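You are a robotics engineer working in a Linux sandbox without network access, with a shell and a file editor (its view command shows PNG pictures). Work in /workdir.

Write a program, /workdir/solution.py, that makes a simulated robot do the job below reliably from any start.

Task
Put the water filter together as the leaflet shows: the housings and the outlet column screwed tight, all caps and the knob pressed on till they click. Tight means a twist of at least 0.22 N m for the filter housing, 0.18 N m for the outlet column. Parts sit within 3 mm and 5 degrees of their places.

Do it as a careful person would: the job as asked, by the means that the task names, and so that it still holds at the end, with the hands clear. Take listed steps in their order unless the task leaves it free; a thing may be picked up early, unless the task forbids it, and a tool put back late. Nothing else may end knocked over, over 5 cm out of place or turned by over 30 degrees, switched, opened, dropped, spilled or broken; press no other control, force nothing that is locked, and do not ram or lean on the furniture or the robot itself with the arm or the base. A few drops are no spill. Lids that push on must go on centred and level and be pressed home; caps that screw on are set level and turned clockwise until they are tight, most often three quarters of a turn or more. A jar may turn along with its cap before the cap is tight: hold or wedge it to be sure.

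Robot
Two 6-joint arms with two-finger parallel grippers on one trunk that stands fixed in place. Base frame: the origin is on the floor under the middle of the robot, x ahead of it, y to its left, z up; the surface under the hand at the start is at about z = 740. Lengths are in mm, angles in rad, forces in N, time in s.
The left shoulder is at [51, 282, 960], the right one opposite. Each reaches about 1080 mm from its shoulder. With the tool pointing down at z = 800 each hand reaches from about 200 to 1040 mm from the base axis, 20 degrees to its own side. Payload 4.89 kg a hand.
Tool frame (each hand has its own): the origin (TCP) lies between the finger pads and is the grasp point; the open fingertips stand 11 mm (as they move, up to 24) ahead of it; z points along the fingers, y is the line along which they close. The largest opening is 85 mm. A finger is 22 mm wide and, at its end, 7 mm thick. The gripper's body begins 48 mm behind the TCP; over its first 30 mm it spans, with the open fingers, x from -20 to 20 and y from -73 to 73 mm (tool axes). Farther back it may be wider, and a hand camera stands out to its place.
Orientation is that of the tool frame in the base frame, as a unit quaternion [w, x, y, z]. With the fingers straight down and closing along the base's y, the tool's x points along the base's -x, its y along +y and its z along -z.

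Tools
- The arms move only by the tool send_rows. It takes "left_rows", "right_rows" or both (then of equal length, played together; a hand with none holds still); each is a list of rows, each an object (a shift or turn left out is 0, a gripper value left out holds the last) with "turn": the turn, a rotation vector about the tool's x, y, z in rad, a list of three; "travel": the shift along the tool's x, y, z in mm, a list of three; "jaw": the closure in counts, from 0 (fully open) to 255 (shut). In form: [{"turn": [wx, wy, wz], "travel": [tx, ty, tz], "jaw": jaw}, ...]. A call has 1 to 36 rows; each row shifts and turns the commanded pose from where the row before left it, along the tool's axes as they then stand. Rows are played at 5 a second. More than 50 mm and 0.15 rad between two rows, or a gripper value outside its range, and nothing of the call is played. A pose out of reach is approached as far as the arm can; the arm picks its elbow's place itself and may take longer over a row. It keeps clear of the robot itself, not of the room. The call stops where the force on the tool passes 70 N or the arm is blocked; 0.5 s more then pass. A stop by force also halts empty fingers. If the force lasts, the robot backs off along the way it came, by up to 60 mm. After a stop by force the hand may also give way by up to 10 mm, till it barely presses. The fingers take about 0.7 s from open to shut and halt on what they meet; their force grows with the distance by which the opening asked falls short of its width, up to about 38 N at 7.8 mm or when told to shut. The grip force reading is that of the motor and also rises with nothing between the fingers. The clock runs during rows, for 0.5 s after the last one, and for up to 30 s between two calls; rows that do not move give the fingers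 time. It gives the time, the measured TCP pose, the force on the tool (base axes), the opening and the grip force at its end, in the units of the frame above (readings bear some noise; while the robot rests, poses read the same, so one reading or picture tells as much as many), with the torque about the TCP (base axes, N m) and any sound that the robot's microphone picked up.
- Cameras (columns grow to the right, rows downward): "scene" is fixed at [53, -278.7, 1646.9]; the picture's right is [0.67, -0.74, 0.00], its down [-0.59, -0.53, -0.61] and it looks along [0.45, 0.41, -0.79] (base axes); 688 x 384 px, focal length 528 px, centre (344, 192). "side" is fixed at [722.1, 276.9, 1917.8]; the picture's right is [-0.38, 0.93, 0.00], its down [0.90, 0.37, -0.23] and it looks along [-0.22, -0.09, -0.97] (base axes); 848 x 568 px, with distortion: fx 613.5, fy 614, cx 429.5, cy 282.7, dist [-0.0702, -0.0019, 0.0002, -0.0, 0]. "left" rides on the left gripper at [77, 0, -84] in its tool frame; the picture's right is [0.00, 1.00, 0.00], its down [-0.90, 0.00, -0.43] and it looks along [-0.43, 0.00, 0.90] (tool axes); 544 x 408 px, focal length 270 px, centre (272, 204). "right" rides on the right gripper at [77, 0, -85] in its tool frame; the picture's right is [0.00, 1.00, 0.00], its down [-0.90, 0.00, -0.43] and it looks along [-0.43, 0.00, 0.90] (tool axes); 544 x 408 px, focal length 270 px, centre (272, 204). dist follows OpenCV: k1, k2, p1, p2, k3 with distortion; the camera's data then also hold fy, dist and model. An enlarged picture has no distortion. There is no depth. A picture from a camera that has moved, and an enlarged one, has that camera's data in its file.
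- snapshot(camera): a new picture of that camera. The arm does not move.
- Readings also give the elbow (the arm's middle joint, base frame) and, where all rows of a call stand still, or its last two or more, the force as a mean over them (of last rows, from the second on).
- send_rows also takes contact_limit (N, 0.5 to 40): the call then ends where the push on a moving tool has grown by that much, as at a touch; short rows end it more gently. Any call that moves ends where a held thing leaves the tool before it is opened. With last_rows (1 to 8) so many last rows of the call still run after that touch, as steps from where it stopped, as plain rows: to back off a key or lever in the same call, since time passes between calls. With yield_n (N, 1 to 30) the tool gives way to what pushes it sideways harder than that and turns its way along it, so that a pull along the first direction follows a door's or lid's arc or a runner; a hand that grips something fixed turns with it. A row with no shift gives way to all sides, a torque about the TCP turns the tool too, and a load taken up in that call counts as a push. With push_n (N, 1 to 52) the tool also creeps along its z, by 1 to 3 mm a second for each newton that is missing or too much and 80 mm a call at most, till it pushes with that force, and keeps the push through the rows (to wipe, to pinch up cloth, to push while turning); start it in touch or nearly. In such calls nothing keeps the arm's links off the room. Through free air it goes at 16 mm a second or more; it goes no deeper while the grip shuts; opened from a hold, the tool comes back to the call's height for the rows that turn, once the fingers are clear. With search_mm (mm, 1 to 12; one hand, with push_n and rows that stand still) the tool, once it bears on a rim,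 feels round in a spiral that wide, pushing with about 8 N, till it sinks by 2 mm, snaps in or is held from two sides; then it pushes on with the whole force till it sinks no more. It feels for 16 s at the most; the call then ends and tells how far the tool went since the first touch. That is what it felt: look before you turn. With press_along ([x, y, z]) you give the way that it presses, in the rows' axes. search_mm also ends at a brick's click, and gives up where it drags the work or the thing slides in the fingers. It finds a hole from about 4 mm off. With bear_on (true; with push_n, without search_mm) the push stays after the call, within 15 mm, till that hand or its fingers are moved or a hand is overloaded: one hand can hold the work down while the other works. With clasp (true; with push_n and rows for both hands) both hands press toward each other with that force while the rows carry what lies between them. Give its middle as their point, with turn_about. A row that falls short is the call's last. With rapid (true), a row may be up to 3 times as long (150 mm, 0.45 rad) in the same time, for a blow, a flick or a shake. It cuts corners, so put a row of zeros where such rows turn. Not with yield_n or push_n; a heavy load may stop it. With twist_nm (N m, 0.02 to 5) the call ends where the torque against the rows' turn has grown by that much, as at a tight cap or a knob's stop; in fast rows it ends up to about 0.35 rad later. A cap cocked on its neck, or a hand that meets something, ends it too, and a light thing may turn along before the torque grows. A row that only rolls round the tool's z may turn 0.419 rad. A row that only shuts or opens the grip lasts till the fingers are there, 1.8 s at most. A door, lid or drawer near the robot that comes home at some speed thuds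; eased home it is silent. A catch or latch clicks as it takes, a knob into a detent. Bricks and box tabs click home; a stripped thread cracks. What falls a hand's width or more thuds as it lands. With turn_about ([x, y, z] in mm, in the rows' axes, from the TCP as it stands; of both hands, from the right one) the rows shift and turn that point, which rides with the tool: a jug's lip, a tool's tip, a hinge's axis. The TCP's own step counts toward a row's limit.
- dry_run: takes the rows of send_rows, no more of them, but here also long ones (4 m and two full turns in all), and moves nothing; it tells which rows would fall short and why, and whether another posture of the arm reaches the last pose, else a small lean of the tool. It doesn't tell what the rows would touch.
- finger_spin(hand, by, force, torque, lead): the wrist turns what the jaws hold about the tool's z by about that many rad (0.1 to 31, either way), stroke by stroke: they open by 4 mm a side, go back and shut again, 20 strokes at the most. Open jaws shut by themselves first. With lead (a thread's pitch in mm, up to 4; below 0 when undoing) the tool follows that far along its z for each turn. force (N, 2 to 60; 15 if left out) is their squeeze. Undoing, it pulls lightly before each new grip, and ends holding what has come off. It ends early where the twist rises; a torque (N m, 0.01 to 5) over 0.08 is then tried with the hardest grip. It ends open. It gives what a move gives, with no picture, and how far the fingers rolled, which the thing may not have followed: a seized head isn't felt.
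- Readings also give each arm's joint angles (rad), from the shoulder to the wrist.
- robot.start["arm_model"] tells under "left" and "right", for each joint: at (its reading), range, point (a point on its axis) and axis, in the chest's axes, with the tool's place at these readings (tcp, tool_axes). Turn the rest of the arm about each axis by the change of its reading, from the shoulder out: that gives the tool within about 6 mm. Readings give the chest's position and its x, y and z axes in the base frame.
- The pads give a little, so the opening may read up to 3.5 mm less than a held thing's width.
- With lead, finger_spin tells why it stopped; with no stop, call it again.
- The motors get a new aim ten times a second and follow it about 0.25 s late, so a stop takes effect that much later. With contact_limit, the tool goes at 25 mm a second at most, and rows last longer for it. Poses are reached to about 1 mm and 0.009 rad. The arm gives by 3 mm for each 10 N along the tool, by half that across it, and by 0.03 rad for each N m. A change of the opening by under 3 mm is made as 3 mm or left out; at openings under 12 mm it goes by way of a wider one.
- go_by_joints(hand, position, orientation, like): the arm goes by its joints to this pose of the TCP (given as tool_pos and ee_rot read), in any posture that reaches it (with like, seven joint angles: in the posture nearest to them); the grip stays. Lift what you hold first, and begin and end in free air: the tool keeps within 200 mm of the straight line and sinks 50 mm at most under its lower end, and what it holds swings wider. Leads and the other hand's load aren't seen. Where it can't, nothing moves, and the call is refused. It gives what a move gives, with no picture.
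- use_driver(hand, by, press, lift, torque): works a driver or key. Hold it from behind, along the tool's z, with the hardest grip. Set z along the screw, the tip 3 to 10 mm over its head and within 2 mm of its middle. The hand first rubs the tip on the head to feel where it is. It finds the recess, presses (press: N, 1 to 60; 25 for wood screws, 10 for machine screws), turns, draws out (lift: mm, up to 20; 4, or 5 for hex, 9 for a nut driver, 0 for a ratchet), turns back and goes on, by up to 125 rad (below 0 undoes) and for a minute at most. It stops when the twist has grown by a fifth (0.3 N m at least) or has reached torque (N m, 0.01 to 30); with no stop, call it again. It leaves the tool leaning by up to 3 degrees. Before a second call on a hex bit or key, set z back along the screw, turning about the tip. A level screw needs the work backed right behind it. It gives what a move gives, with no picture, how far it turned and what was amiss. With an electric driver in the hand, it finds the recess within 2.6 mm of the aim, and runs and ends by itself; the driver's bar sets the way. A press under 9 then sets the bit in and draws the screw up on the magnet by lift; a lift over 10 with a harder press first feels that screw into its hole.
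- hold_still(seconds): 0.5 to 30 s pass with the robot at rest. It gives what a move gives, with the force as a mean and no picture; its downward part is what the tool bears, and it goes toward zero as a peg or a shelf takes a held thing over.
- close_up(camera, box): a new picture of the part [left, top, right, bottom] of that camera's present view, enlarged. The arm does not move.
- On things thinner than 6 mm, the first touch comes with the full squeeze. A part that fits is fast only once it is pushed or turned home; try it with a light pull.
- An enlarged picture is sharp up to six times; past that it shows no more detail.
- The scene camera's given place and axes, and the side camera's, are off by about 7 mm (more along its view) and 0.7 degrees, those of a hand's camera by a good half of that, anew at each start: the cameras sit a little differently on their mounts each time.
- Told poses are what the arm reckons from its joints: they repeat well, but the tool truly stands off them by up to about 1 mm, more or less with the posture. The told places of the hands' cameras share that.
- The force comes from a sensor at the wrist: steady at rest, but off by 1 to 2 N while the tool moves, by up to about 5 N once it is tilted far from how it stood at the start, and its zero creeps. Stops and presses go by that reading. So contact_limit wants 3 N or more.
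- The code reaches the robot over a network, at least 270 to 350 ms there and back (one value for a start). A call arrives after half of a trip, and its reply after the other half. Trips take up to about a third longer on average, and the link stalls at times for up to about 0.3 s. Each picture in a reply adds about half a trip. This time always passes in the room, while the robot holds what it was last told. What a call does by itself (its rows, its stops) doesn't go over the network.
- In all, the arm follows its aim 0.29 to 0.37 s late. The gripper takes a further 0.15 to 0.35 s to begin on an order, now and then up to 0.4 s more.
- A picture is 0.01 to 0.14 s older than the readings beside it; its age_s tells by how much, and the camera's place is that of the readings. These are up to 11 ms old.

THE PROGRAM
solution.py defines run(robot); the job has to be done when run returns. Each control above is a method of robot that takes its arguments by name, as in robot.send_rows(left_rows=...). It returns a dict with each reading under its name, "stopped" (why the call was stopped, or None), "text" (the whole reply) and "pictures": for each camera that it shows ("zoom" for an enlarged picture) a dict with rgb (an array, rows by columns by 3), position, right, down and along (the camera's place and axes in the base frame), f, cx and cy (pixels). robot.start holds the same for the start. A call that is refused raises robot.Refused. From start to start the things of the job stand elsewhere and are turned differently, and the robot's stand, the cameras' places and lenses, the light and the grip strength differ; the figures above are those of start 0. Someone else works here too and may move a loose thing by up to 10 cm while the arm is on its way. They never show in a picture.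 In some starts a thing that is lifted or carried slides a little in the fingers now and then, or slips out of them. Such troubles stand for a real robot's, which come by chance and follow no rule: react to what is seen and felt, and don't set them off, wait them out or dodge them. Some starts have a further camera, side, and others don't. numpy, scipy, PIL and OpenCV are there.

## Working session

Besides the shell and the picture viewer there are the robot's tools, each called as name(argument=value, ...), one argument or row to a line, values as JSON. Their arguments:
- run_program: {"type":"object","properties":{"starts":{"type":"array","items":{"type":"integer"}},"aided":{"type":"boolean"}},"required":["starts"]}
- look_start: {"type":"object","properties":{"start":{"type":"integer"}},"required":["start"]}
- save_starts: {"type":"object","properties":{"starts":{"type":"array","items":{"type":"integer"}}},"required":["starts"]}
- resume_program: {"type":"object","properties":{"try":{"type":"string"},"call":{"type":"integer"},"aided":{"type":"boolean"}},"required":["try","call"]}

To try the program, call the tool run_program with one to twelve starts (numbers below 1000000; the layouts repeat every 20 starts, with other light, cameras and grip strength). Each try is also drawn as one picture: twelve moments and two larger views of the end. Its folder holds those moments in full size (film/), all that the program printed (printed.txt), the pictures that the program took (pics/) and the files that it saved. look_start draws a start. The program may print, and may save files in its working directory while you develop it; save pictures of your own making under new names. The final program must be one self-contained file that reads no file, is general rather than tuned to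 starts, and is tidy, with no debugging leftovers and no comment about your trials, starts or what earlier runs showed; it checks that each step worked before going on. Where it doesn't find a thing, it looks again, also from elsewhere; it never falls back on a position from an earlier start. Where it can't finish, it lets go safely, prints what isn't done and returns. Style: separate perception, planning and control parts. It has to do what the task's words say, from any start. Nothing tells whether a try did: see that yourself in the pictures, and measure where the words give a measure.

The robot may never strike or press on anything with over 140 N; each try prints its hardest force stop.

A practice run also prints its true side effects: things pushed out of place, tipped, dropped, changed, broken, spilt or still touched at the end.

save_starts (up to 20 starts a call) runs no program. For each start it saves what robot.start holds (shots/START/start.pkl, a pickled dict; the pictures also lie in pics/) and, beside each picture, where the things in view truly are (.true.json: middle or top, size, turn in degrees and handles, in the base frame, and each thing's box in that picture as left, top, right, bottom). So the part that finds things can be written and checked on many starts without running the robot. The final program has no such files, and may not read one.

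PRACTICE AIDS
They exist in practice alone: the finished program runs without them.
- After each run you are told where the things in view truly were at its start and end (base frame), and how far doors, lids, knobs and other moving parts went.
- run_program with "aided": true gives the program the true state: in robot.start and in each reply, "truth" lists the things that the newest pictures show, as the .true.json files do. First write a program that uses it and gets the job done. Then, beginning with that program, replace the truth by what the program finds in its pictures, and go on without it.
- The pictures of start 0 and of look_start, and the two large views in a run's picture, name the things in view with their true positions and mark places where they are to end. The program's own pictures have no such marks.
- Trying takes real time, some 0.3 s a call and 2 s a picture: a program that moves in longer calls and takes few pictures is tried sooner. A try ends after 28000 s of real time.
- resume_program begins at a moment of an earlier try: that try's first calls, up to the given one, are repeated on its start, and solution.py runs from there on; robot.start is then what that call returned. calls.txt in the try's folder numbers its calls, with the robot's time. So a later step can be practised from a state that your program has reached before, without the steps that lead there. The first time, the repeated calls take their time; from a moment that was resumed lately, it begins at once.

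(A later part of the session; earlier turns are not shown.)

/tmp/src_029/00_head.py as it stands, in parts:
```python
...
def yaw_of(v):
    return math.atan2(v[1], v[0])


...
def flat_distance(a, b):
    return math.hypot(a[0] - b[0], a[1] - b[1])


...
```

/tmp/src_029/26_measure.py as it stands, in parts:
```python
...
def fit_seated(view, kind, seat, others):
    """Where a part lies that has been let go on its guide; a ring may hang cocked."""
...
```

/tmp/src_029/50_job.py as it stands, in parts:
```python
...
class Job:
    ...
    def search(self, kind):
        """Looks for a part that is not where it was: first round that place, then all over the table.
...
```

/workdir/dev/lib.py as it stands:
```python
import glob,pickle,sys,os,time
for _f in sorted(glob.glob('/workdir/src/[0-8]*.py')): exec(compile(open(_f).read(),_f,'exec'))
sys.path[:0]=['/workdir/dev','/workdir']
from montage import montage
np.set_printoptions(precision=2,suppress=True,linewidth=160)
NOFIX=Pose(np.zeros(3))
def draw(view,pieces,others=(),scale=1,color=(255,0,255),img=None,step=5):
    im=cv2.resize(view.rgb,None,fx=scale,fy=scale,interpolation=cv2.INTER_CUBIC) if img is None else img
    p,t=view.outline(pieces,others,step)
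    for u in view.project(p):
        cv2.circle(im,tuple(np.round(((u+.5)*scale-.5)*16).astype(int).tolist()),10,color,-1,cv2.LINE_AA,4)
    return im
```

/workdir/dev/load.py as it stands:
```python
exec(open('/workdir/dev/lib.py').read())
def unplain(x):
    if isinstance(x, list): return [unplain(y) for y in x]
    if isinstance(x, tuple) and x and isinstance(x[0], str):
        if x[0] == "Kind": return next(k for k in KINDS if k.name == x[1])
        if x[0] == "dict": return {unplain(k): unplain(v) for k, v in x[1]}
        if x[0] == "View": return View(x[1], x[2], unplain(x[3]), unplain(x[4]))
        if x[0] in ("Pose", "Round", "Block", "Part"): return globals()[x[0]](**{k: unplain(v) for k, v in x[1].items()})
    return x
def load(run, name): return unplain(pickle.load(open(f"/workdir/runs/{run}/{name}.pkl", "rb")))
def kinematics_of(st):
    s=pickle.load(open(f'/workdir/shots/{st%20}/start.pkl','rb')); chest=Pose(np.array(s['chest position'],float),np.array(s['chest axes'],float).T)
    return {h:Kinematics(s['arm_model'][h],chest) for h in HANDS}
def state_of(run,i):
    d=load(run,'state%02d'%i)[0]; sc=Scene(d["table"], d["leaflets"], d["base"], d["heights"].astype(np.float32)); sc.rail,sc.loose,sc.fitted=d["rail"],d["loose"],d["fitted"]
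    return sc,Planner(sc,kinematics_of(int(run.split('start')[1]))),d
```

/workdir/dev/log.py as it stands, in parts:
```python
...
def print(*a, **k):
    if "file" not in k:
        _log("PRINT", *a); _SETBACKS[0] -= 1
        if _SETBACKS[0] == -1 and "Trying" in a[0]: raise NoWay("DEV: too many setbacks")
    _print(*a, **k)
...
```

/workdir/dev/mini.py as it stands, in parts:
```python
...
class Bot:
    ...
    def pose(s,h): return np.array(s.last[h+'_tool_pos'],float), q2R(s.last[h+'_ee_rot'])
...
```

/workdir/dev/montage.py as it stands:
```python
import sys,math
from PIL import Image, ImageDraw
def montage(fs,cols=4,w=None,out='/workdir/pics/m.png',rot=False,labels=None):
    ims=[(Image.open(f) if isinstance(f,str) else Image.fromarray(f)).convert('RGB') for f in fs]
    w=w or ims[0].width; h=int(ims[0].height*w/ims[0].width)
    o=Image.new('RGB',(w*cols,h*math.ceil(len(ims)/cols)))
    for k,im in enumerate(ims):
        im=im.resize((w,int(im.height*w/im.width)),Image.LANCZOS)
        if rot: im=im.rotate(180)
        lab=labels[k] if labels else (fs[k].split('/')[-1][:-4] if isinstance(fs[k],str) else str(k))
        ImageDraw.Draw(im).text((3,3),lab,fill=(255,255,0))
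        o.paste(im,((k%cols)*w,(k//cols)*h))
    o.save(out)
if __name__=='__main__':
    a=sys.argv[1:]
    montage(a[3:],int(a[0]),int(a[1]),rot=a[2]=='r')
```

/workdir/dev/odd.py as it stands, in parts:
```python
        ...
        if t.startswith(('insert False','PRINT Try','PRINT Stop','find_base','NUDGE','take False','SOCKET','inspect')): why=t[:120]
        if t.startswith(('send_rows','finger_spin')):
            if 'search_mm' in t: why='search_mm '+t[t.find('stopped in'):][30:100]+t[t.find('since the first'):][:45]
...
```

View /workdir/pics/m.png

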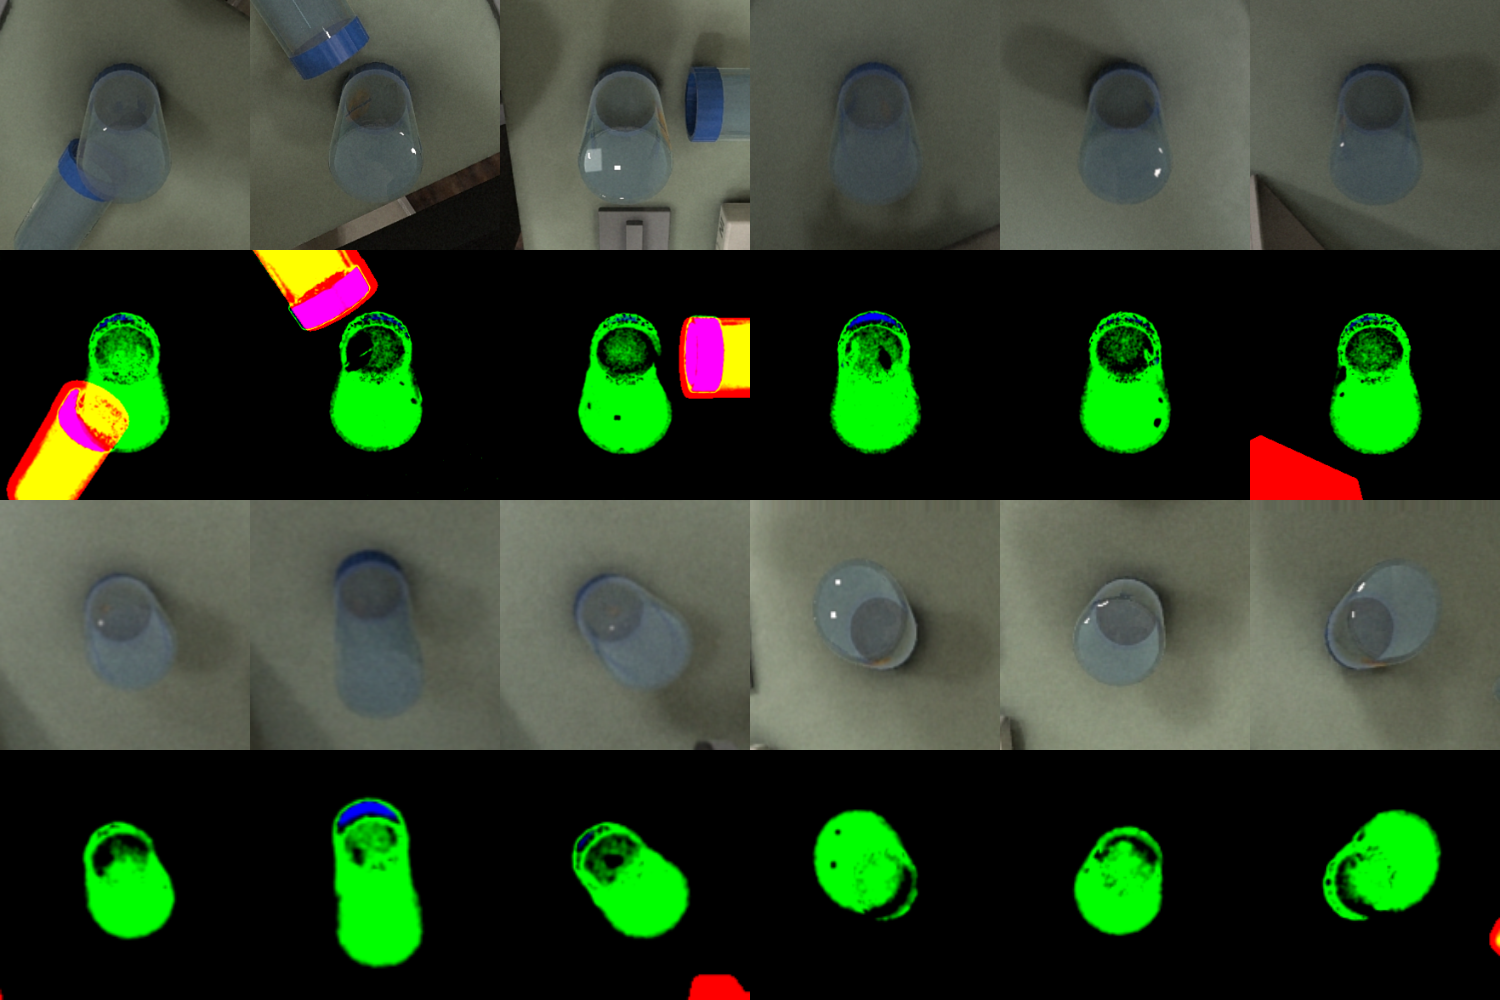

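```bash
cd /workdir && for r in runs/028_start* runs/029_start*; do grep -B6 "has slipped" $r/log.txt | grep -E "take True|left the tool|slipped|STAGE| -> " | cut -c1-175 | sed "s|^|${r#runs/} |" | sed 's/send_rows//; s/the commanded pose is now the measured one//; s/PRINT Trying again://'; done
```

```text
028_start20 c366 t780 housing -14.0 left STAGE [431. 487. 773.] -53/45 77.0 -> [434. 461. 836.] 75/-45 cost 0.3 real 1385
028_start20 c372 t794        {} {'stopped': 'stopped in row 3 (left hand): the held thing left the tool; '} [430.0, 487.3, 820.9] F [0.4
028_start20 c372 t794  the housing has slipped out.
028_start20 c477 t1182 outlet column 146.0 left  [ 651. -131.  857.] -30/0 46.5 -> [593.  55. 894.] -15/0 cost 0.0 real 2573
028_start20 c483 t1198        {} {'stopped': 'stopped in row 3 (left hand): the held thing left the tool; '} [649.0, -130.4, 905.0] F [-
028_start20 c483 t1198  the outlet column has slipped out.
028_start21 c365 t798 housing -14.0 left STAGE [459. 438. 773.] 12/45 77.0 -> [433. 427. 836.] 60/-45 cost 0.1 real 1389
028_start21 c371 t810    take True 56.8 37.3
028_start21 c372 t812        {} {'stopped': 'stopped in row 5 (left hand): the held thing left the tool; '} [454.2, 434.9, 835.9] F [-0.
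028_start21 c372 t812  the housing has slipped out.
028_start21 c384 t837 housing -14.0 left STAGE [455. 426. 772.] 22/45 77.0 -> [433. 427. 836.] 60/-45 cost 0.1 real 1467
028_start21 c390 t855        {} {'stopped': 'stopped in row 3 (left hand): the held thing left the tool; '} [454.4, 424.9, 820.5] F [0.2
028_start21 c390 t855  the housing has slipped out.
028_start21 c440 t1056    take True 56.8 38.6
028_start21 c447 t1068 housing 72.0 left STAGE [613. 501. 773.] 0/35 77.0 -> [571. 498. 834.] 30/-55 cost 0.5 real 2121
028_start21 c453 t1079        {} {'stopped': 'stopped in row 3 (left hand): the held thing left the tool; '} [612.4, 497.8, 820.7] F [1.
028_start21 c453 t1079  the housing has slipped out.
028_start21 c519 t1302 outlet column 146.0 left  [ 529. -151.  857.] -45/0 46.5 -> [590.  55. 894.] -30/0 cost 0.0 real 2736
028_start21 c525 t1316        {} {'stopped': 'stopped in row 3 (left hand): the held thing left the tool; '} [529.6, -151.7, 904.0] F [-
028_start21 c525 t1316  the outlet column has slipped out.
028_start23 c199 t358 carbon cartridge -14.0 left  [570. 450. 808.] 15/-0 60.0 -> [598. 172. 857.] -15/-0 cost 0.0 real 531
028_start23 c205 t372        {} {'stopped': 'stopped in row 3 (left hand): the held thing left the tool; '} [568.2, 450.0, 855.4] F [-0.
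028_start23 c205 t372  the carbon cartridge has slipped out.
028_start23 c238 t446 resin cartridge 72.0 left  [439. 591. 808.] 45/-0 60.0 -> [609.  87. 857.] -15/-0 cost 0.0 real 661
028_start23 c245 t463        {} {'stopped': 'stopped in row 3 (left hand): the held thing left the tool; '} [438.5, 591.0, 855.9] F [-0.
028_start23 c245 t463  the resin cartridge has slipped out.
028_start24 c350 t733 housing -14.0 left STAGE [303. 491. 774.] -5/20 77.0 -> [400. 495. 774.] -90/20 cost 1.8 real 1362
028_start24 c356 t747    take True 56.9 28.5
028_start24 c357 t750        {} {'stopped': 'stopped in row 11 (left hand): the held thing left the tool; '} [398.9, 494.8, 822.4] F [0.
028_start24 c357 t750  the housing has slipped out.
028_start29 c467 t1268 spout 146.0 left  [ 666. -139.  766.] -135/0 52.0 -> [603. 119. 918.] 30/-0 cost 0.5 real 2961
028_start29 c473 t1282    take True 31.9 33.5
028_start29 c474 t1284        {} {'stopped': 'stopped in row 4 (left hand): the held thing left the tool; '} [557.1, -98.0, 844.6] F [0.
028_start29 c474 t1284  the spout has slipped out.
029_start30 c349 t770 housing -14.0 left STAGE [297. 527. 772.] 94/-43 77.0 -> [368. 467. 836.] 30/45 cost 2.4 real 1543
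029_start30 c355 t785    take True 56.4 24.9
029_start30 c356 t790        {} {'stopped': 'stopped in row 19 (left hand): the held thing left the tool; '} [363.4, 469.8, 879.7] F [-1
029_start30 c356 t790  the housing has slipped out.
029_start34 c385 t848 housing -14.0 left  [295. 396. 849.] 30/0 77.0 -> [436. 122. 885.] -15/0 cost 1.1 real 1547
029_start34 c391 t861    take True 56.2 29.1
029_start34 c392 t863        {} {'stopped': 'stopped in row 6 (left hand): the held thing left the tool; ', 'heard': 'thud'} [368.8, 373
029_start34 c392 t863  the housing has slipped out.
029_start35 c400 t936    take True 56.8 40.8
029_start35 c407 t949 housing 72.0 left STAGE [439. 430. 772.] 0/45 77.0 -> [399. 426. 836.] 75/-45 cost 0.2 real 1884
029_start35 c413 t965        {} {'stopped': 'stopped in row 3 (left hand): the held thing left the tool; '} [438.1, 432.2, 820.6] F [0.4
029_start35 c413 t965  the housing has slipped out.
029_start35 c425 t990 housing 72.0 left STAGE [435. 443. 772.] -0/45 77.0 -> [399. 426. 836.] 75/-45 cost 0.2 real 1933
029_start35 c431 t1007        {} {'stopped': 'stopped in row 3 (left hand): the held thing left the tool; '} [435.2, 443.3, 820.4] F [-0
029_start35 c431 t1007  the housing has slipped out.
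029_start36 c422 t1102 outlet washer 146.0 left  [462.  70. 778.] -60/-0 48.0 -> [595.  60. 794.] 45/-0 cost 0.2 real 2195
029_start36 c430 t1117        {} {'stopped': 'stopped in row 1 (left hand): the held thing left the tool; '} [461.9, 68.8, 779.8] F [-0.
029_start36 c430 t1117  the outlet washer has slipped out.
029_start37 c85 t171 seal -100.0 left  [312. 194. 781.] -15/0 20.4 -> [459. 294. 797.] 0/-0 cost 0.6 real 243
029_start37 c93 t185        {} {'stopped': 'stopped in row 3 (left hand): the held thing left the tool; '} [311.7, 193.4, 828.9] F [0.2,
029_start37 c93 t185  the seal has slipped out.
029_start37 c478 t1133 housing 72.0 left STAGE [525. 591. 773.] 18/-35 77.0 -> [510. 465. 834.] 0/55 cost 0.5 real 2115
029_start37 c484 t1150    take True 56.8 34.1
029_start37 c485 t1153        {} {'stopped': 'stopped in row 13 (left hand): the held thing left the tool; '} [510.4, 476.4, 877.4] F [0
029_start37 c485 t1153  the housing has slipped out.
029_start38 c389 t846    take True 56.5 36.2
029_start38 c396 t860 housing -14.0 left  [539. 395. 848.] 15/0 77.0 -> [596. 109. 885.] -15/0 cost 0.0 real 1675
029_start38 c402 t871        {} {'stopped': 'stopped in row 3 (left hand): the held thing left the tool; '} [539.8, 395.2, 896.1] F [-0.
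029_start38 c402 t871  the housing has slipped out.
029_start38 c457 t1105 housing 72.0 left STAGE [353. 459. 774.] -27/11 77.0 -> [435. 355. 774.] -90/11 cost 1.3 real 2175
029_start38 c464 t1119    take True 56.7 36.6
029_start38 c465 t1122        {} {'stopped': 'stopped in row 8 (left hand): the held thing left the tool; '} [435.1, 354.5, 822.3] F [0.
029_start38 c465 t1122  the housing has slipped out.
```

```bash
cd /workdir && awk '/==== STEP 17/{f=1} f' runs/029_start39/log.txt | cut -c1-230; python3 dev/seal_stat.py 029 | cut -c1-200 | tail -n 40
```

```text
c443 t1122 ==== STEP 17 outlet column real 2256 cpu 61 rss 430
c443 t1122 outlet column 146.0 left  [734. -31. 856.] -30/0 46.5 -> [548.  53. 894.] -30/0 cost 0.0 real 2256
c445 t1129    sight v068 [734.12 -30.75 740.08] d [-0.1   0.61  0.27] dyaw 0.0 sup 0.85 scale 1.013
c449 t1138    take True 26.4 35.1
c451 t1140    held  v069 d [0.47 0.7  0.13] turn [-0.13  0.07  0.  ] sup 0.77 scale 1.003
c452 t1140    guide v070 d [0.8  0.98 0.03] alone [0. 0. 0.] sup 0.76 scale 1.001
c459 t1153       send_rows {'contact_limit': 7.0} {'stopped': 'touch'} [547.8, 53.0, 899.3] F [0.5, 0.8, -3.4] open 26.4
c459 t1153    insert True foot 44.1 rest 45.0
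c460 t1222       finger_spin {'hand': 'left', 'by': 30.0, 'force': 25, 'torque': 0.3, 'lead': 1.45} {'fingers rolled': '18.326', 'strokes': '7'} [548.7, 52.9, 894.7] F [0.0, 0.9, -0.8] open 40.5
c461 t1252       finger_spin {'hand': 'left', 'by': 5.0, 'force': 25, 'torque': 0.3, 'lead': 1.45} {'fingers rolled': '4.992', 'strokes': '3'} [547.9, 52.4, 893.3] F [-0.6, 0.6, -0.9] open 40.5
c462 t1279       finger_spin {'hand': 'left', 'by': 5.0, 'force': 25, 'torque': 0.3, 'lead': 1.45} {'stopped': 'the twist at the wrist rose to the torque asked for', 'fingers rolled': '1.798', 'strokes': '3'} [548.3, 52.5, 893.0] 
c465 t1286       send_rows {'contact_limit': 5.0} {'stopped': 'touch'} [548.8, 53.6, 946.7] F [0.2, 0.7, 0.9] open 0.0
c466 t1287    press -0.4 0.0 
c466 t1287 ==== STEP 18 spout real 2686 cpu 62 rss 430
c466 t1287 spout 146.0 left  [ 615. -124.  766.] 54/0 52.0 -> [549.  54. 918.] -24/0 cost 0.3 real 2686
c468 t1292    sight v071 [ 614.06 -123.21  739.82] d [-0.62  1.02  0.13] dyaw -0.9 sup 0.88 scale 1.005
c472 t1300    take True 31.9 35.0
c474 t1305    held  v072 d [-0.16  0.95  0.64] turn [ 0.1  -0.91 -0.76] sup 0.73 scale 0.998
c475 t1305    guide v073 d [-0.52 -0.3   0.55] alone [ 0.06 -0.02  0.19] sup 0.83 scale 1.015
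c478 t1314    insert True foot 151.4 rest 152.0
c482 t1319    seated v074 d [ 0.23 -0.6   0.86] turn [-0.37 -1.25 -0.31] sup 0.67 scale 1.003
c490 t1334 ==== STEP 19 knob real 2778 cpu 63 rss 430
c490 t1334 knob 146.0 left  [ 683. -169.  767.] -30/-0 50.0 -> [548.  54. 940.] -30/0 cost 0.6 real 2778
c492 t1338    sight v075 [ 682.9  -168.2   739.89] d [-0.09  0.76  0.09] dyaw 0.0 sup 0.91 scale 1.004
c496 t1346    take True 29.6 34.8
c498 t1349    held  v076 d [ 0.12  0.6  -0.08] turn [0.03 0.17 0.  ] sup 0.83 scale 1.002
c499 t1349    guide v077 d [ 0.01 -0.03  0.47] alone [0.04 0.09 0.16] sup 0.77 scale 1.013
c505 t1360    insert True foot 173.7 rest 176.0
c506 t1364       send_rows {'push_n': 36.0} {'heard': 'snap'} [548.0, 52.8, 935.2] F [-4.6, 4.3, 36.5] open 29.6
c507 t1367       send_rows {} {'heard': 'pop'} [548.0, 52.7, 935.4] F [0.0, 0.1, -0.3] open 41.2
c510 t1374       send_rows {'contact_limit': 5.0} {'stopped': 'touch'} [548.1, 53.3, 957.2] F [0.2, 0.9, 0.6] open 0.0
c511 t1375    press 0.8 0.0 snappop
c511 t1375 PRINT The filter is put together.
029_30 | T780.9 h1.02 s0.52/.68 | T781.0 h-1.12 s0.58/.78 | T781.1 h-0.97 s0.67/.82
029_31 | M80.5 T781.1 h-0.15 s-0.11/.80 | T780.8 h0.59 s10.67/.93 P-0.6 s0.08/.73 | T781.1 h-0.53 s0.09/.87
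029_32 | T781.9 h-0.05 s9.5/.63 P-4.3 T781.6 h-0.41 s3.94/.75 P5.9 s10.66/.71 P5.9 s10.51/.73 P5.5 s9.27/.75 T781.6 h-0.2 s6.4/.62 P10.5 s9.1/.67 P10.7 s9.58/.69 P10.9 s9.53/.67
029_33 | T780.7 h-0.25 s-0.06/.70 | T780.9 h-0.54 s0.08/.73 | T780.0 h-0.24 s-0.09/.82
029_34 | T781.2 h-0.37 s0.46/.75 | T781.3 h-0.68 s0.14/.67 | T781.2 h-0.67 s0.38/.75
029_35 | T781.4 h0.37 s0.01/.72 | T781.4 h-0.19 s0.09/.80 | T781.0 h0.17 s0.15/.80
029_36 | T780.9 h-0.52 s0.06/.69 | T781.2 h-0.47 s0.31/.76 | T780.9 h-0.63 s0.23/.88
029_37 | LEFT T781.1 h-1. s0.39/.79 | T780.7 h-0.65 s0.11/.71 | T781.2 h-2.02 s0.08/.68
029_38 | T781.0 h-0.1 s0.3/.76 | T781.2 h0.46 s0.03/.79 | T781.2 h-0.18 s0.34/.92
029_39 | T781.0 h-1.43 s0.52/.77 | T781.0 h-0.3 s0.07/.80 | T780.2 h-1.02 s-0.11/.82
```

```bash
cd /workdir && grep -l "pop" runs/*/log.txt; grep -h "'heard'" runs/02[5-9]*/log.txt | grep -o "'heard': '[^']*'" | sort | uniq -c; grep -E "^c(48[2-9]|490|50[2-9]|51[0-2]) " runs/029_start39/all.txt | cut -c1-260; ls runs/029_start39/film | tail -4
```

```text
runs/027_start6/log.txt
runs/029_start39/log.txt
      2 'heard': 'pop'
    167 'heard': 'snap'
     41 'heard': 'thud'
      1 'heard': 'thud, thud'
c483 t1321.7 real 2759 send_rows left 4 {} aim [488.24  48.86 990.23] at [487.8, 49.0, 989.8] F [0.2, 0.5, -0.7] T [-0.07, 0.03, 0.0] open 46.0 0.1 {}
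c484 t1324.7 real 2762 send_rows left 10 {'contact_limit': 5.0} aim [488.24  48.86 942.23] at [487.6, 49.1, 941.2] F [0.5, 0.4, -0.5] T [-0.05, 0.07, 0.02] open 46.0 0.0 {}
c485 t1326.4 real 2764 send_rows left 1 {} aim [488.24  48.86 942.23] at [487.6, 49.1, 941.3] F [0.1, 0.3, -0.8] T [-0.04, 0.01, 0.02] open 13.1 0.0 {}
c486 t1327.8 real 2765 send_rows left 2 {} aim [488.26  48.54 942.23] at [487.6, 49.1, 941.3] F [0.3, 0.7, -0.7] T [-0.09, 0.05, 0.01] open 13.1 0.0 {}
c487 t1329.0 real 2767 send_rows left 1 {} aim [488.73  48.15 942.89] at [488.5, 48.7, 942.5] F [0.2, 1.2, -0.5] T [-0.17, 0.03, 0.0] open 13.1 0.2 {}
c488 t1330.4 real 2771 send_rows left 1 {} aim [488.73  48.15 942.89] at [488.5, 48.6, 942.5] F [0.1, 0.8, -0.4] T [-0.18, -0.02, -0.03] open 10.1 20.1 {}
c489 t1332.2 real 2777 send_rows left 1 {} aim [488.73  48.15 942.89] at [488.5, 48.6, 942.5] F [0.4, 1.2, -0.4] T [-0.18, 0.05, -0.01] open 46.4 0.0 {}
c490 t1333.8 real 2778 send_rows left 3 {} aim [488.73  48.15 990.89] at [487.7, 48.7, 989.8] F [-0.1, 0.6, -0.8] T [-0.08, -0.02, 0.0] open 46.4 0.0 {}
c502 t1356.1 real 2815 send_rows left 1 {} aim [547.63  53.12 953.45] at [546.7, 53.9, 952.8] F [1.0, 0.3, -1.0] T [-0.05, 0.12, 0.01] open 29.6 34.5 {}
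c503 t1357.3 real 2817 send_rows left 1 {} aim [548.02  52.74 953.75] at [547.5, 53.1, 953.9] F [0.9, 0.4, -0.5] T [-0.07, 0.11, 0.01] open 29.6 34.6 {}
c504 t1358.5 real 2818 send_rows left 1 {} aim [547.85  52.93 953.28] at [547.6, 53.3, 952.8] F [0.5, 0.4, -0.5] T [-0.06, 0.07, 0.01] open 29.6 34.9 {}
c505 t1360.4 real 2824 send_rows left 5 {'contact_limit': 7.0} aim [547.85  52.93 939.21] at [547.4, 53.4, 939.9] F [0.5, -0.3, 1.1] T [0.04, -0.02, 0.01] open 29.6 34.6 {}
c506 t1363.8 real 2846 send_rows left 12 {'push_n': 36.0} aim [547.85  52.93 939.21] at [548.0, 52.8, 935.2] F [-4.6, 4.3, 36.5] T [-0.17, 0.21, 0.06] open 29.6 35.3 {'heard': 'snap'}
c507 t1366.7 real 2858 send_rows left 1 {} aim [548.   52.8 935.2] at [548.0, 52.7, 935.4] F [0.0, 0.1, -0.3] T [-0.02, -0.03, -0.01] open 41.2 0.1 {'heard': 'pop'}
c508 t1368.3 real 2860 send_rows left 3 {} aim [548.   52.8 983.2] at [547.6, 53.4, 965.8] F [0.5, 0.5, -0.4] T [-0.06, 0.04, 0.0] open 41.2 0.1 {}
c509 t1370.2 real 2862 send_rows left 1 {} aim [548.06  53.61 986.4 ] at [547.8, 53.3, 986.9] F [0.9, 0.3, -1.2] T [-0.05, 0.14, 0.01] open 0.0 17.7 {}
c510 t1373.5 real 2870 send_rows left 12 {'contact_limit': 5.0} aim [548.06  53.61 950.4 ] at [548.1, 53.3, 957.2] F [0.2, 0.9, 0.6] T [-0.14, 0.04, 0.03] open 0.0 18.5 {'stopped': 'touch'}
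c511 t1374.8 real 2875 send_rows left 2 {} aim [548.1  53.3 987.2] at [547.8, 53.2, 987.2] F [0.3, 1.1, -1.1] T [-0.16, 0.04, -0.01] open 0.0 18.6 {}
c512 t1378.3 real 2879 send_rows left 12 {} aim [ 330.  520. 1100.] at [328.5, 518.4, 1101.4] F [0.0, 0.3, -0.9] T [-0.02, -0.01, 0.0] open 0.0 17.7 {}
08_787s.png
09_982s.png
10_1222s.png
11_1378s.png
```

View /workdir/runs/029_start39/film.png

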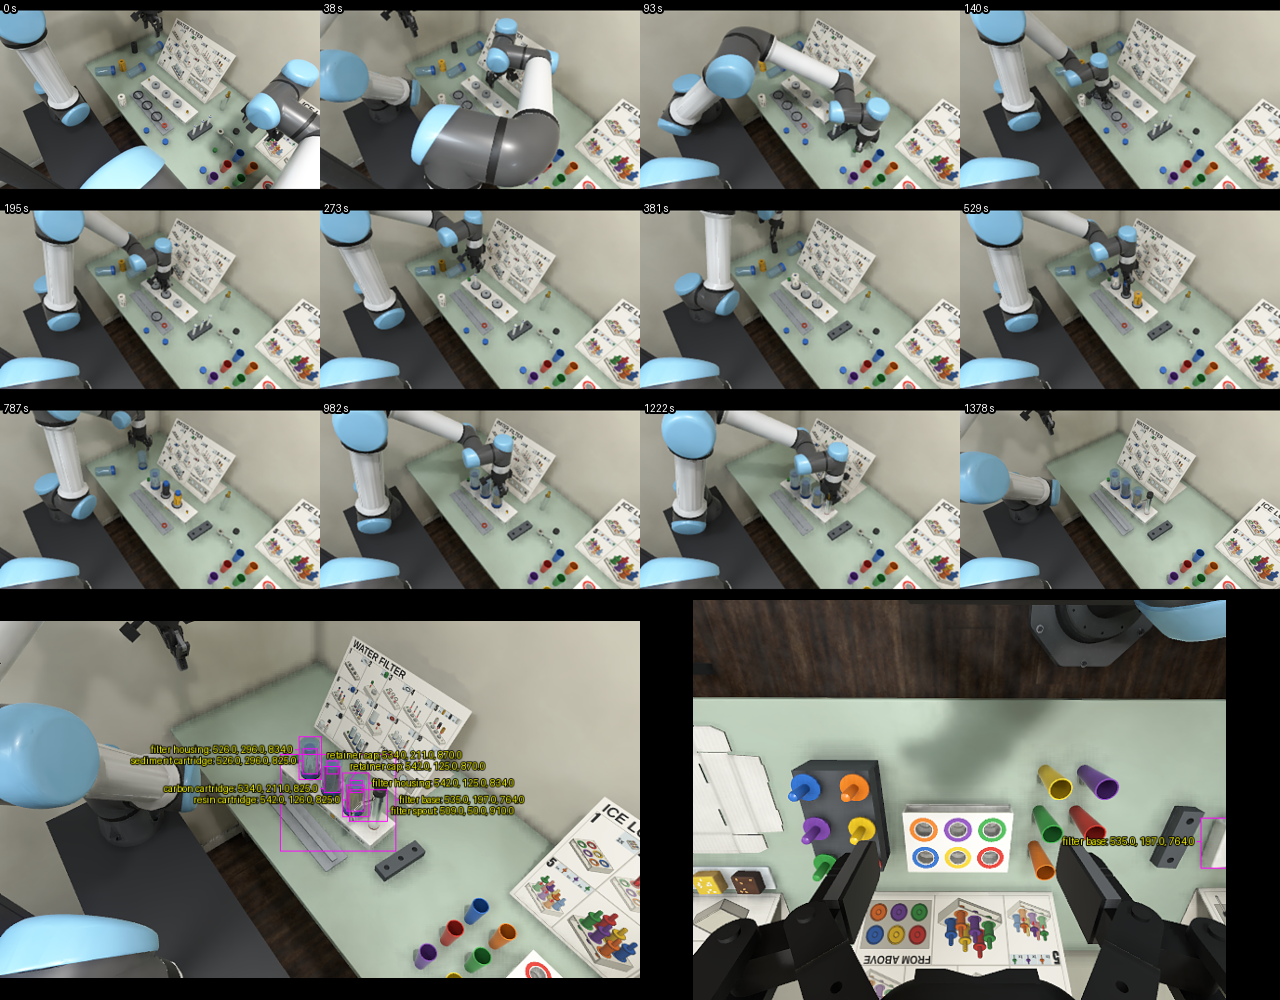

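```bash
cd /workdir && grep -B12 -A8 "'pop'" runs/027_start6/log.txt | cut -c1-220; echo; for r in runs/028_start* runs/029_start*; do echo -n "${r#runs/} "; awk '/==== STEP/{s=$5} /push_n.: 36/{match($0,/F \[[^]]*\]/); if(s==19) f=substr($0,RSTART,RLENGTH)} / press /{if(s==0||s==10||s==11||s==12||s==17||s==19) printf "%s:%s ", s, $4} END{print f}' $r/log.txt; done
```

```text
c663 t1768    sight v116 [386.96 -10.77 740.23] d [-0.37  0.6  -0.05] dyaw -0.0 sup 0.68 scale 0.998
c667 t1778    DROPPED knob at [386.5 -10.5 815.5] row 2
c667 t1778 PRINT Trying again: the knob was dropped on purpose.
c673 t1786    guesses knob [385, -4, 747]/165:0.58 [544, 14, 756]/13:0.28 [513, -20, 757]/155:0.16 [276, -5, 765]/9:0.09
c679 t1807    inspect v117 3 [384, -5, 750]/0:0.53 rest [384, -5, 750]/0:0.53
c679 t1807 knob 146.0 left  [384.  -5. 767.] -45/0 50.0 -> [515. 100. 940.] -15/-0 cost 0.6 real 2854
c681 t1812    sight v120 [384.31  -4.46 739.98] d [-0.05  0.32 -0.02] dyaw -0.0 sup 0.67 scale 0.999
c685 t1821    take True 29.2 26.1
c687 t1826    held  v121 d [-0.23 -0.54 -0.33] turn [0.21 0.   0.  ] sup 0.76 scale 1.001
c688 t1826    guide v122 d [-0.06  0.61  0.41] alone [0.09 0.05 0.06] sup 0.71 scale 1.011
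c695 t1839    insert True foot 173.6 rest 176.0
c696 t1842       send_rows {'push_n': 36.0} {'heard': 'snap'} [516.6, 100.9, 934.7] F [-4.9, 2.9, 37.5] open 29.2
c697 t1845       send_rows {} {'heard': 'pop'} [516.6, 100.9, 934.7] F [-0.2, 0.2, 1.3] open 41.2
c700 t1852       send_rows {'contact_limit': 5.0} {'stopped': 'touch'} [515.4, 100.6, 957.0] F [-0.1, 0.4, 2.0] open 0.0
c701 t1853    press 0.6 0.0 snappop

028_start20 0:-0.2 10:-0.5 11:-0.4 12:-0.4 17:-0.2 19:-0.4 F [-4.6, -2.5, 35.1]
028_start21 0:-0.0 10:-0.2 11:-0.1 12:-0.1 17:0.0 19:0.0 F [-3.8, 2.2, 35.5]
028_start22 0:0.0 10:-0.3 11:-0.3 12:-0.4 17:-0.1 19:-0.0 F [-6.1, 0.4, 36.4]
028_start23 0:-0.7 10:-1.0 11:-1.3 12:-1.2 17:0.4 19:0.3 F [-5.8, -2.7, 36.8]
028_start24 0:0.1 10:-0.7 11:-0.6 12:-0.8 17:0.1 19:-0.0 F [-4.4, 7.0, 36.8]
028_start25 0:-0.1 10:-0.4 11:-0.7 12:-0.5 17:-0.3 19:-0.3 F [-2.2, -5.2, 35.0]
028_start26 0:-0.2 10:-0.6 11:-0.5 12:-0.7 17:-0.6 19:-0.6 F [-3.1, 2.9, 36.1]
028_start27 0:-0.2 10:-0.5 11:-0.4 12:-0.7 17:-0.1 19:-0.3 F [-4.8, 4.3, 35.6]
028_start28 0:-0.5 10:-0.7 11:-0.8 12:-0.9 17:-0.6 19:-0.5 F [-3.3, -4.2, 36.3]
028_start29 0:0.2 10:-0.1 11:-0.1 12:-0.2 17:0.1 19:0.1 F [-3.9, 0.3, 36.3]
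029_start30 0:-0.1 10:-0.5 11:-0.5 12:-0.7 17:-0.3 19:-0.4 F [-5.7, 2.0, 35.7]
029_start31 0:-0.6 10:-0.7 11:-1.0 12:-1.2 17:-0.4 19:-0.5 F [-6.2, 3.5, 36.0]
029_start32 0:1.0 
029_start33 0:-0.3 10:-0.5 11:-0.7 12:-0.8 17:-0.5 19:-0.4 F [-7.4, 5.5, 37.7]
029_start34 0:0.3 10:0.1 11:0.1 12:-0.5 
029_start35 0:0.4 10:-0.0 11:0.2 12:0.0 17:0.5 19:0.5 F [-3.2, 3.5, 36.7]
029_start36 0:-0.1 10:-0.5 11:-0.5 12:-0.4 17:-0.2 19:-0.2 F [-5.6, 2.4, 36.3]
029_start37 0:-0.1 10:-0.5 11:-0.6 12:-0.5 
029_start38 0:0.2 10:-0.2 11:0.1 12:-0.3 17:-0.7 19:-0.7 F [-5.0, -1.9, 35.0]
029_start39 0:-0.5 10:-0.5 11:-0.7 12:-0.5 17:-0.4 19:0.8 F [-4.6, 4.3, 36.5]
```

```bash
cd /workdir && cat > /tmp/s.py <<'EOF'
exec(open('/workdir/dev/load.py').read())
import re
for f in sorted(glob.glob('/workdir/runs/02[5-9]*/v*_seated_seal.pkl')):
    run=f.split('/')[-2]; n=f.split('/')[-1][:4]
    lines=open(f'/workdir/runs/{run}/log.txt').read().split('\n'); i=next(k for k,l in enumerate(lines) if 'seated '+n in l)
    dz=float(re.search(r'd \[([^]]*)\]',lines[i]).group(1).split()[2])
    if dz<2.4: continue
    view,kind,seat,others=load(run,f.split('/')[-1][:-4]); fit=fit_seated(view,kind,seat,others)
    nxt=[l for l in lines[i+1:i+8]]; t=next((l for l in nxt if 'touch' in l),''); p=next((l for l in nxt if ' press ' in l),'')
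    m=re.search(r'\} \[([^]]*)\]',t); q=np.array([float(x) for x in m.group(1).split(',')]) if m else seat.p
    print(run,n,'dz %.1f lean %.0f high side %.0f off'%(dz,math.degrees(fit.pose.lean),math.degrees(yaw_of(-fit.pose.axis))),(fit.pose.p-seat.p)[:2].round(1),'cam side %.0f'%math.degrees(yaw_of(view.pose.p-seat.p)),'| r %.1f at %.0f tip %.1f'%(flat_distance(q,seat.p),math.degrees(yaw_of(q-seat.p)),q[2]-764),p[-18:])
EOF
python3 /tmp/s.py; python3 dev/montage.py 3 520 n runs/029_start32/v008*.jpg runs/029_start32/v009*.jpg runs/029_start32/v010*.jpg runs/029_start32/v011*.jpg runs/029_start32/v014*.jpg runs/029_start32/v006*.jpg
```

```text
(no output)
```

View /workdir/pics/m.png

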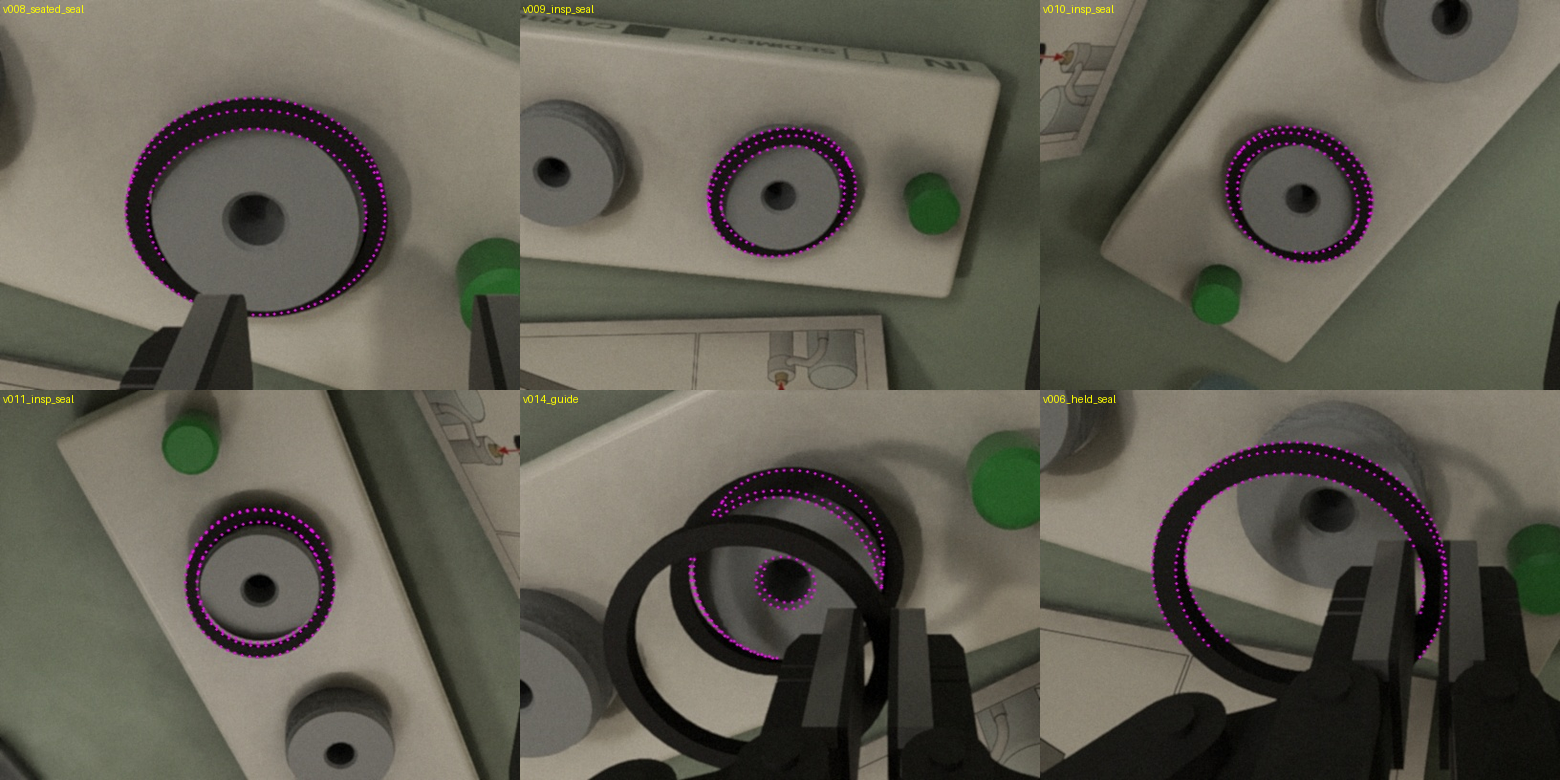

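```bash
cd /workdir && sed -i "s|v\*_seated_seal.pkl|v*_seated_seal.jpg|; s|f.split('/')\[-1\]\[:-4\])|n)|" /tmp/s.py && python3 /tmp/s.py
```

```text
027_start10 v015 dz 7.0 lean 11 high side 28 off [0.3 0.4] cam side 175 | r 36.2 at 29 tip 36.6   press -0.5 14.0 
027_start10 v019 dz 10.5 lean 15 high side 138 off [-0.   0.3] cam side 160 | r 36.6 at 139 tip 53.2   press -0.4 14.0 
027_start3 v015 dz 12.3 lean 7 high side -12 off [ 0.4 -2. ] cam side 85 | r 36.4 at -13 tip 38.7   press -0.3 14.0 
027_start3 v019 dz 7.6 lean 11 high side -83 off [-0.4 -0.5] cam side 145 | r 36.5 at -84 tip 50.7    press 3.4 14.0 
027_start3 v020 dz 7.7 lean 9 high side 100 off [-0.2  0.5] cam side 84 | r 36.6 at 99 tip 49.0    press 0.1 14.0 
027_start4 v013 dz 10.7 lean 13 high side -6 off [-0.3  0.3] cam side 161 | r 36.1 at -6 tip 36.9 0.3, 0.7] open 0.0
027_start4 v025 dz 12.9 lean 10 high side -125 off [1.6 0.7] cam side 146 | r 0.0 at 0 tip 8.0 0.0, 1.2] open 0.0
027_start9 v015 dz 7.8 lean 14 high side 12 off [0.4 0.3] cam side 178 | r 36.0 at 12 tip 36.8   press -0.3 14.0 
028_start20 v007 dz 9.3 lean 12 high side 176 off [-1.   0.6] cam side 162 | r 36.1 at 175 tip 49.3   press -0.1 14.0 
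028_start27 v011 dz 9.1 lean 15 high side 168 off [-0.1  0.4] cam side 162 | r 36.4 at 168 tip 53.1    press 0.0 14.0 
029_start31 v017 dz 10.7 lean 14 high side 174 off [-0.3  0.1] cam side 148 | r 36.7 at 174 tip 53.3   press -0.6 14.0 
029_start32 v008 dz 9.5 lean 14 high side -135 off [ 0.  -0.3] cam side 173 | r 36.4 at -135 tip 54.7   press -4.3 14.0 
029_start32 v015 dz 3.9 lean 17 high side -68 off [-0.5  0.1] cam side 127 | r 36.7 at -46 tip 43.0    press 5.9 14.0 
029_start32 v016 dz 10.7 lean 26 high side -37 off [-0.2  1.8] cam side 111 | r 36.6 at -37 tip 43.0    press 5.9 14.0 
029_start32 v017 dz 10.5 lean 26 high side -38 off [-0.1  1.6] cam side 112 | r 36.8 at -37 tip 42.6    press 5.5 14.0 
029_start32 v018 dz 9.3 lean 26 high side -27 off [-0.3  1. ] cam side 127 | r 227.6 at -153 tip 16.8 
029_start32 v022 dz 6.4 lean 17 high side -35 off [-0.7 -0. ] cam side 157 | r 36.4 at 57 tip 47.6   press 10.5 14.0 
029_start32 v023 dz 9.1 lean 20 high side 69 off [-1.2 -0.9] cam side -144 | r 36.6 at 69 tip 47.8   press 10.7 14.0 
029_start32 v024 dz 9.6 lean 21 high side 80 off [-0.8 -1. ] cam side -128 | r 36.5 at 80 tip 48.0   press 10.9 14.0 
029_start32 v025 dz 9.5 lean 20 high side 80 off [-0.8 -1.3] cam side -128 | r 0.0 at 0 tip 8.0 
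```

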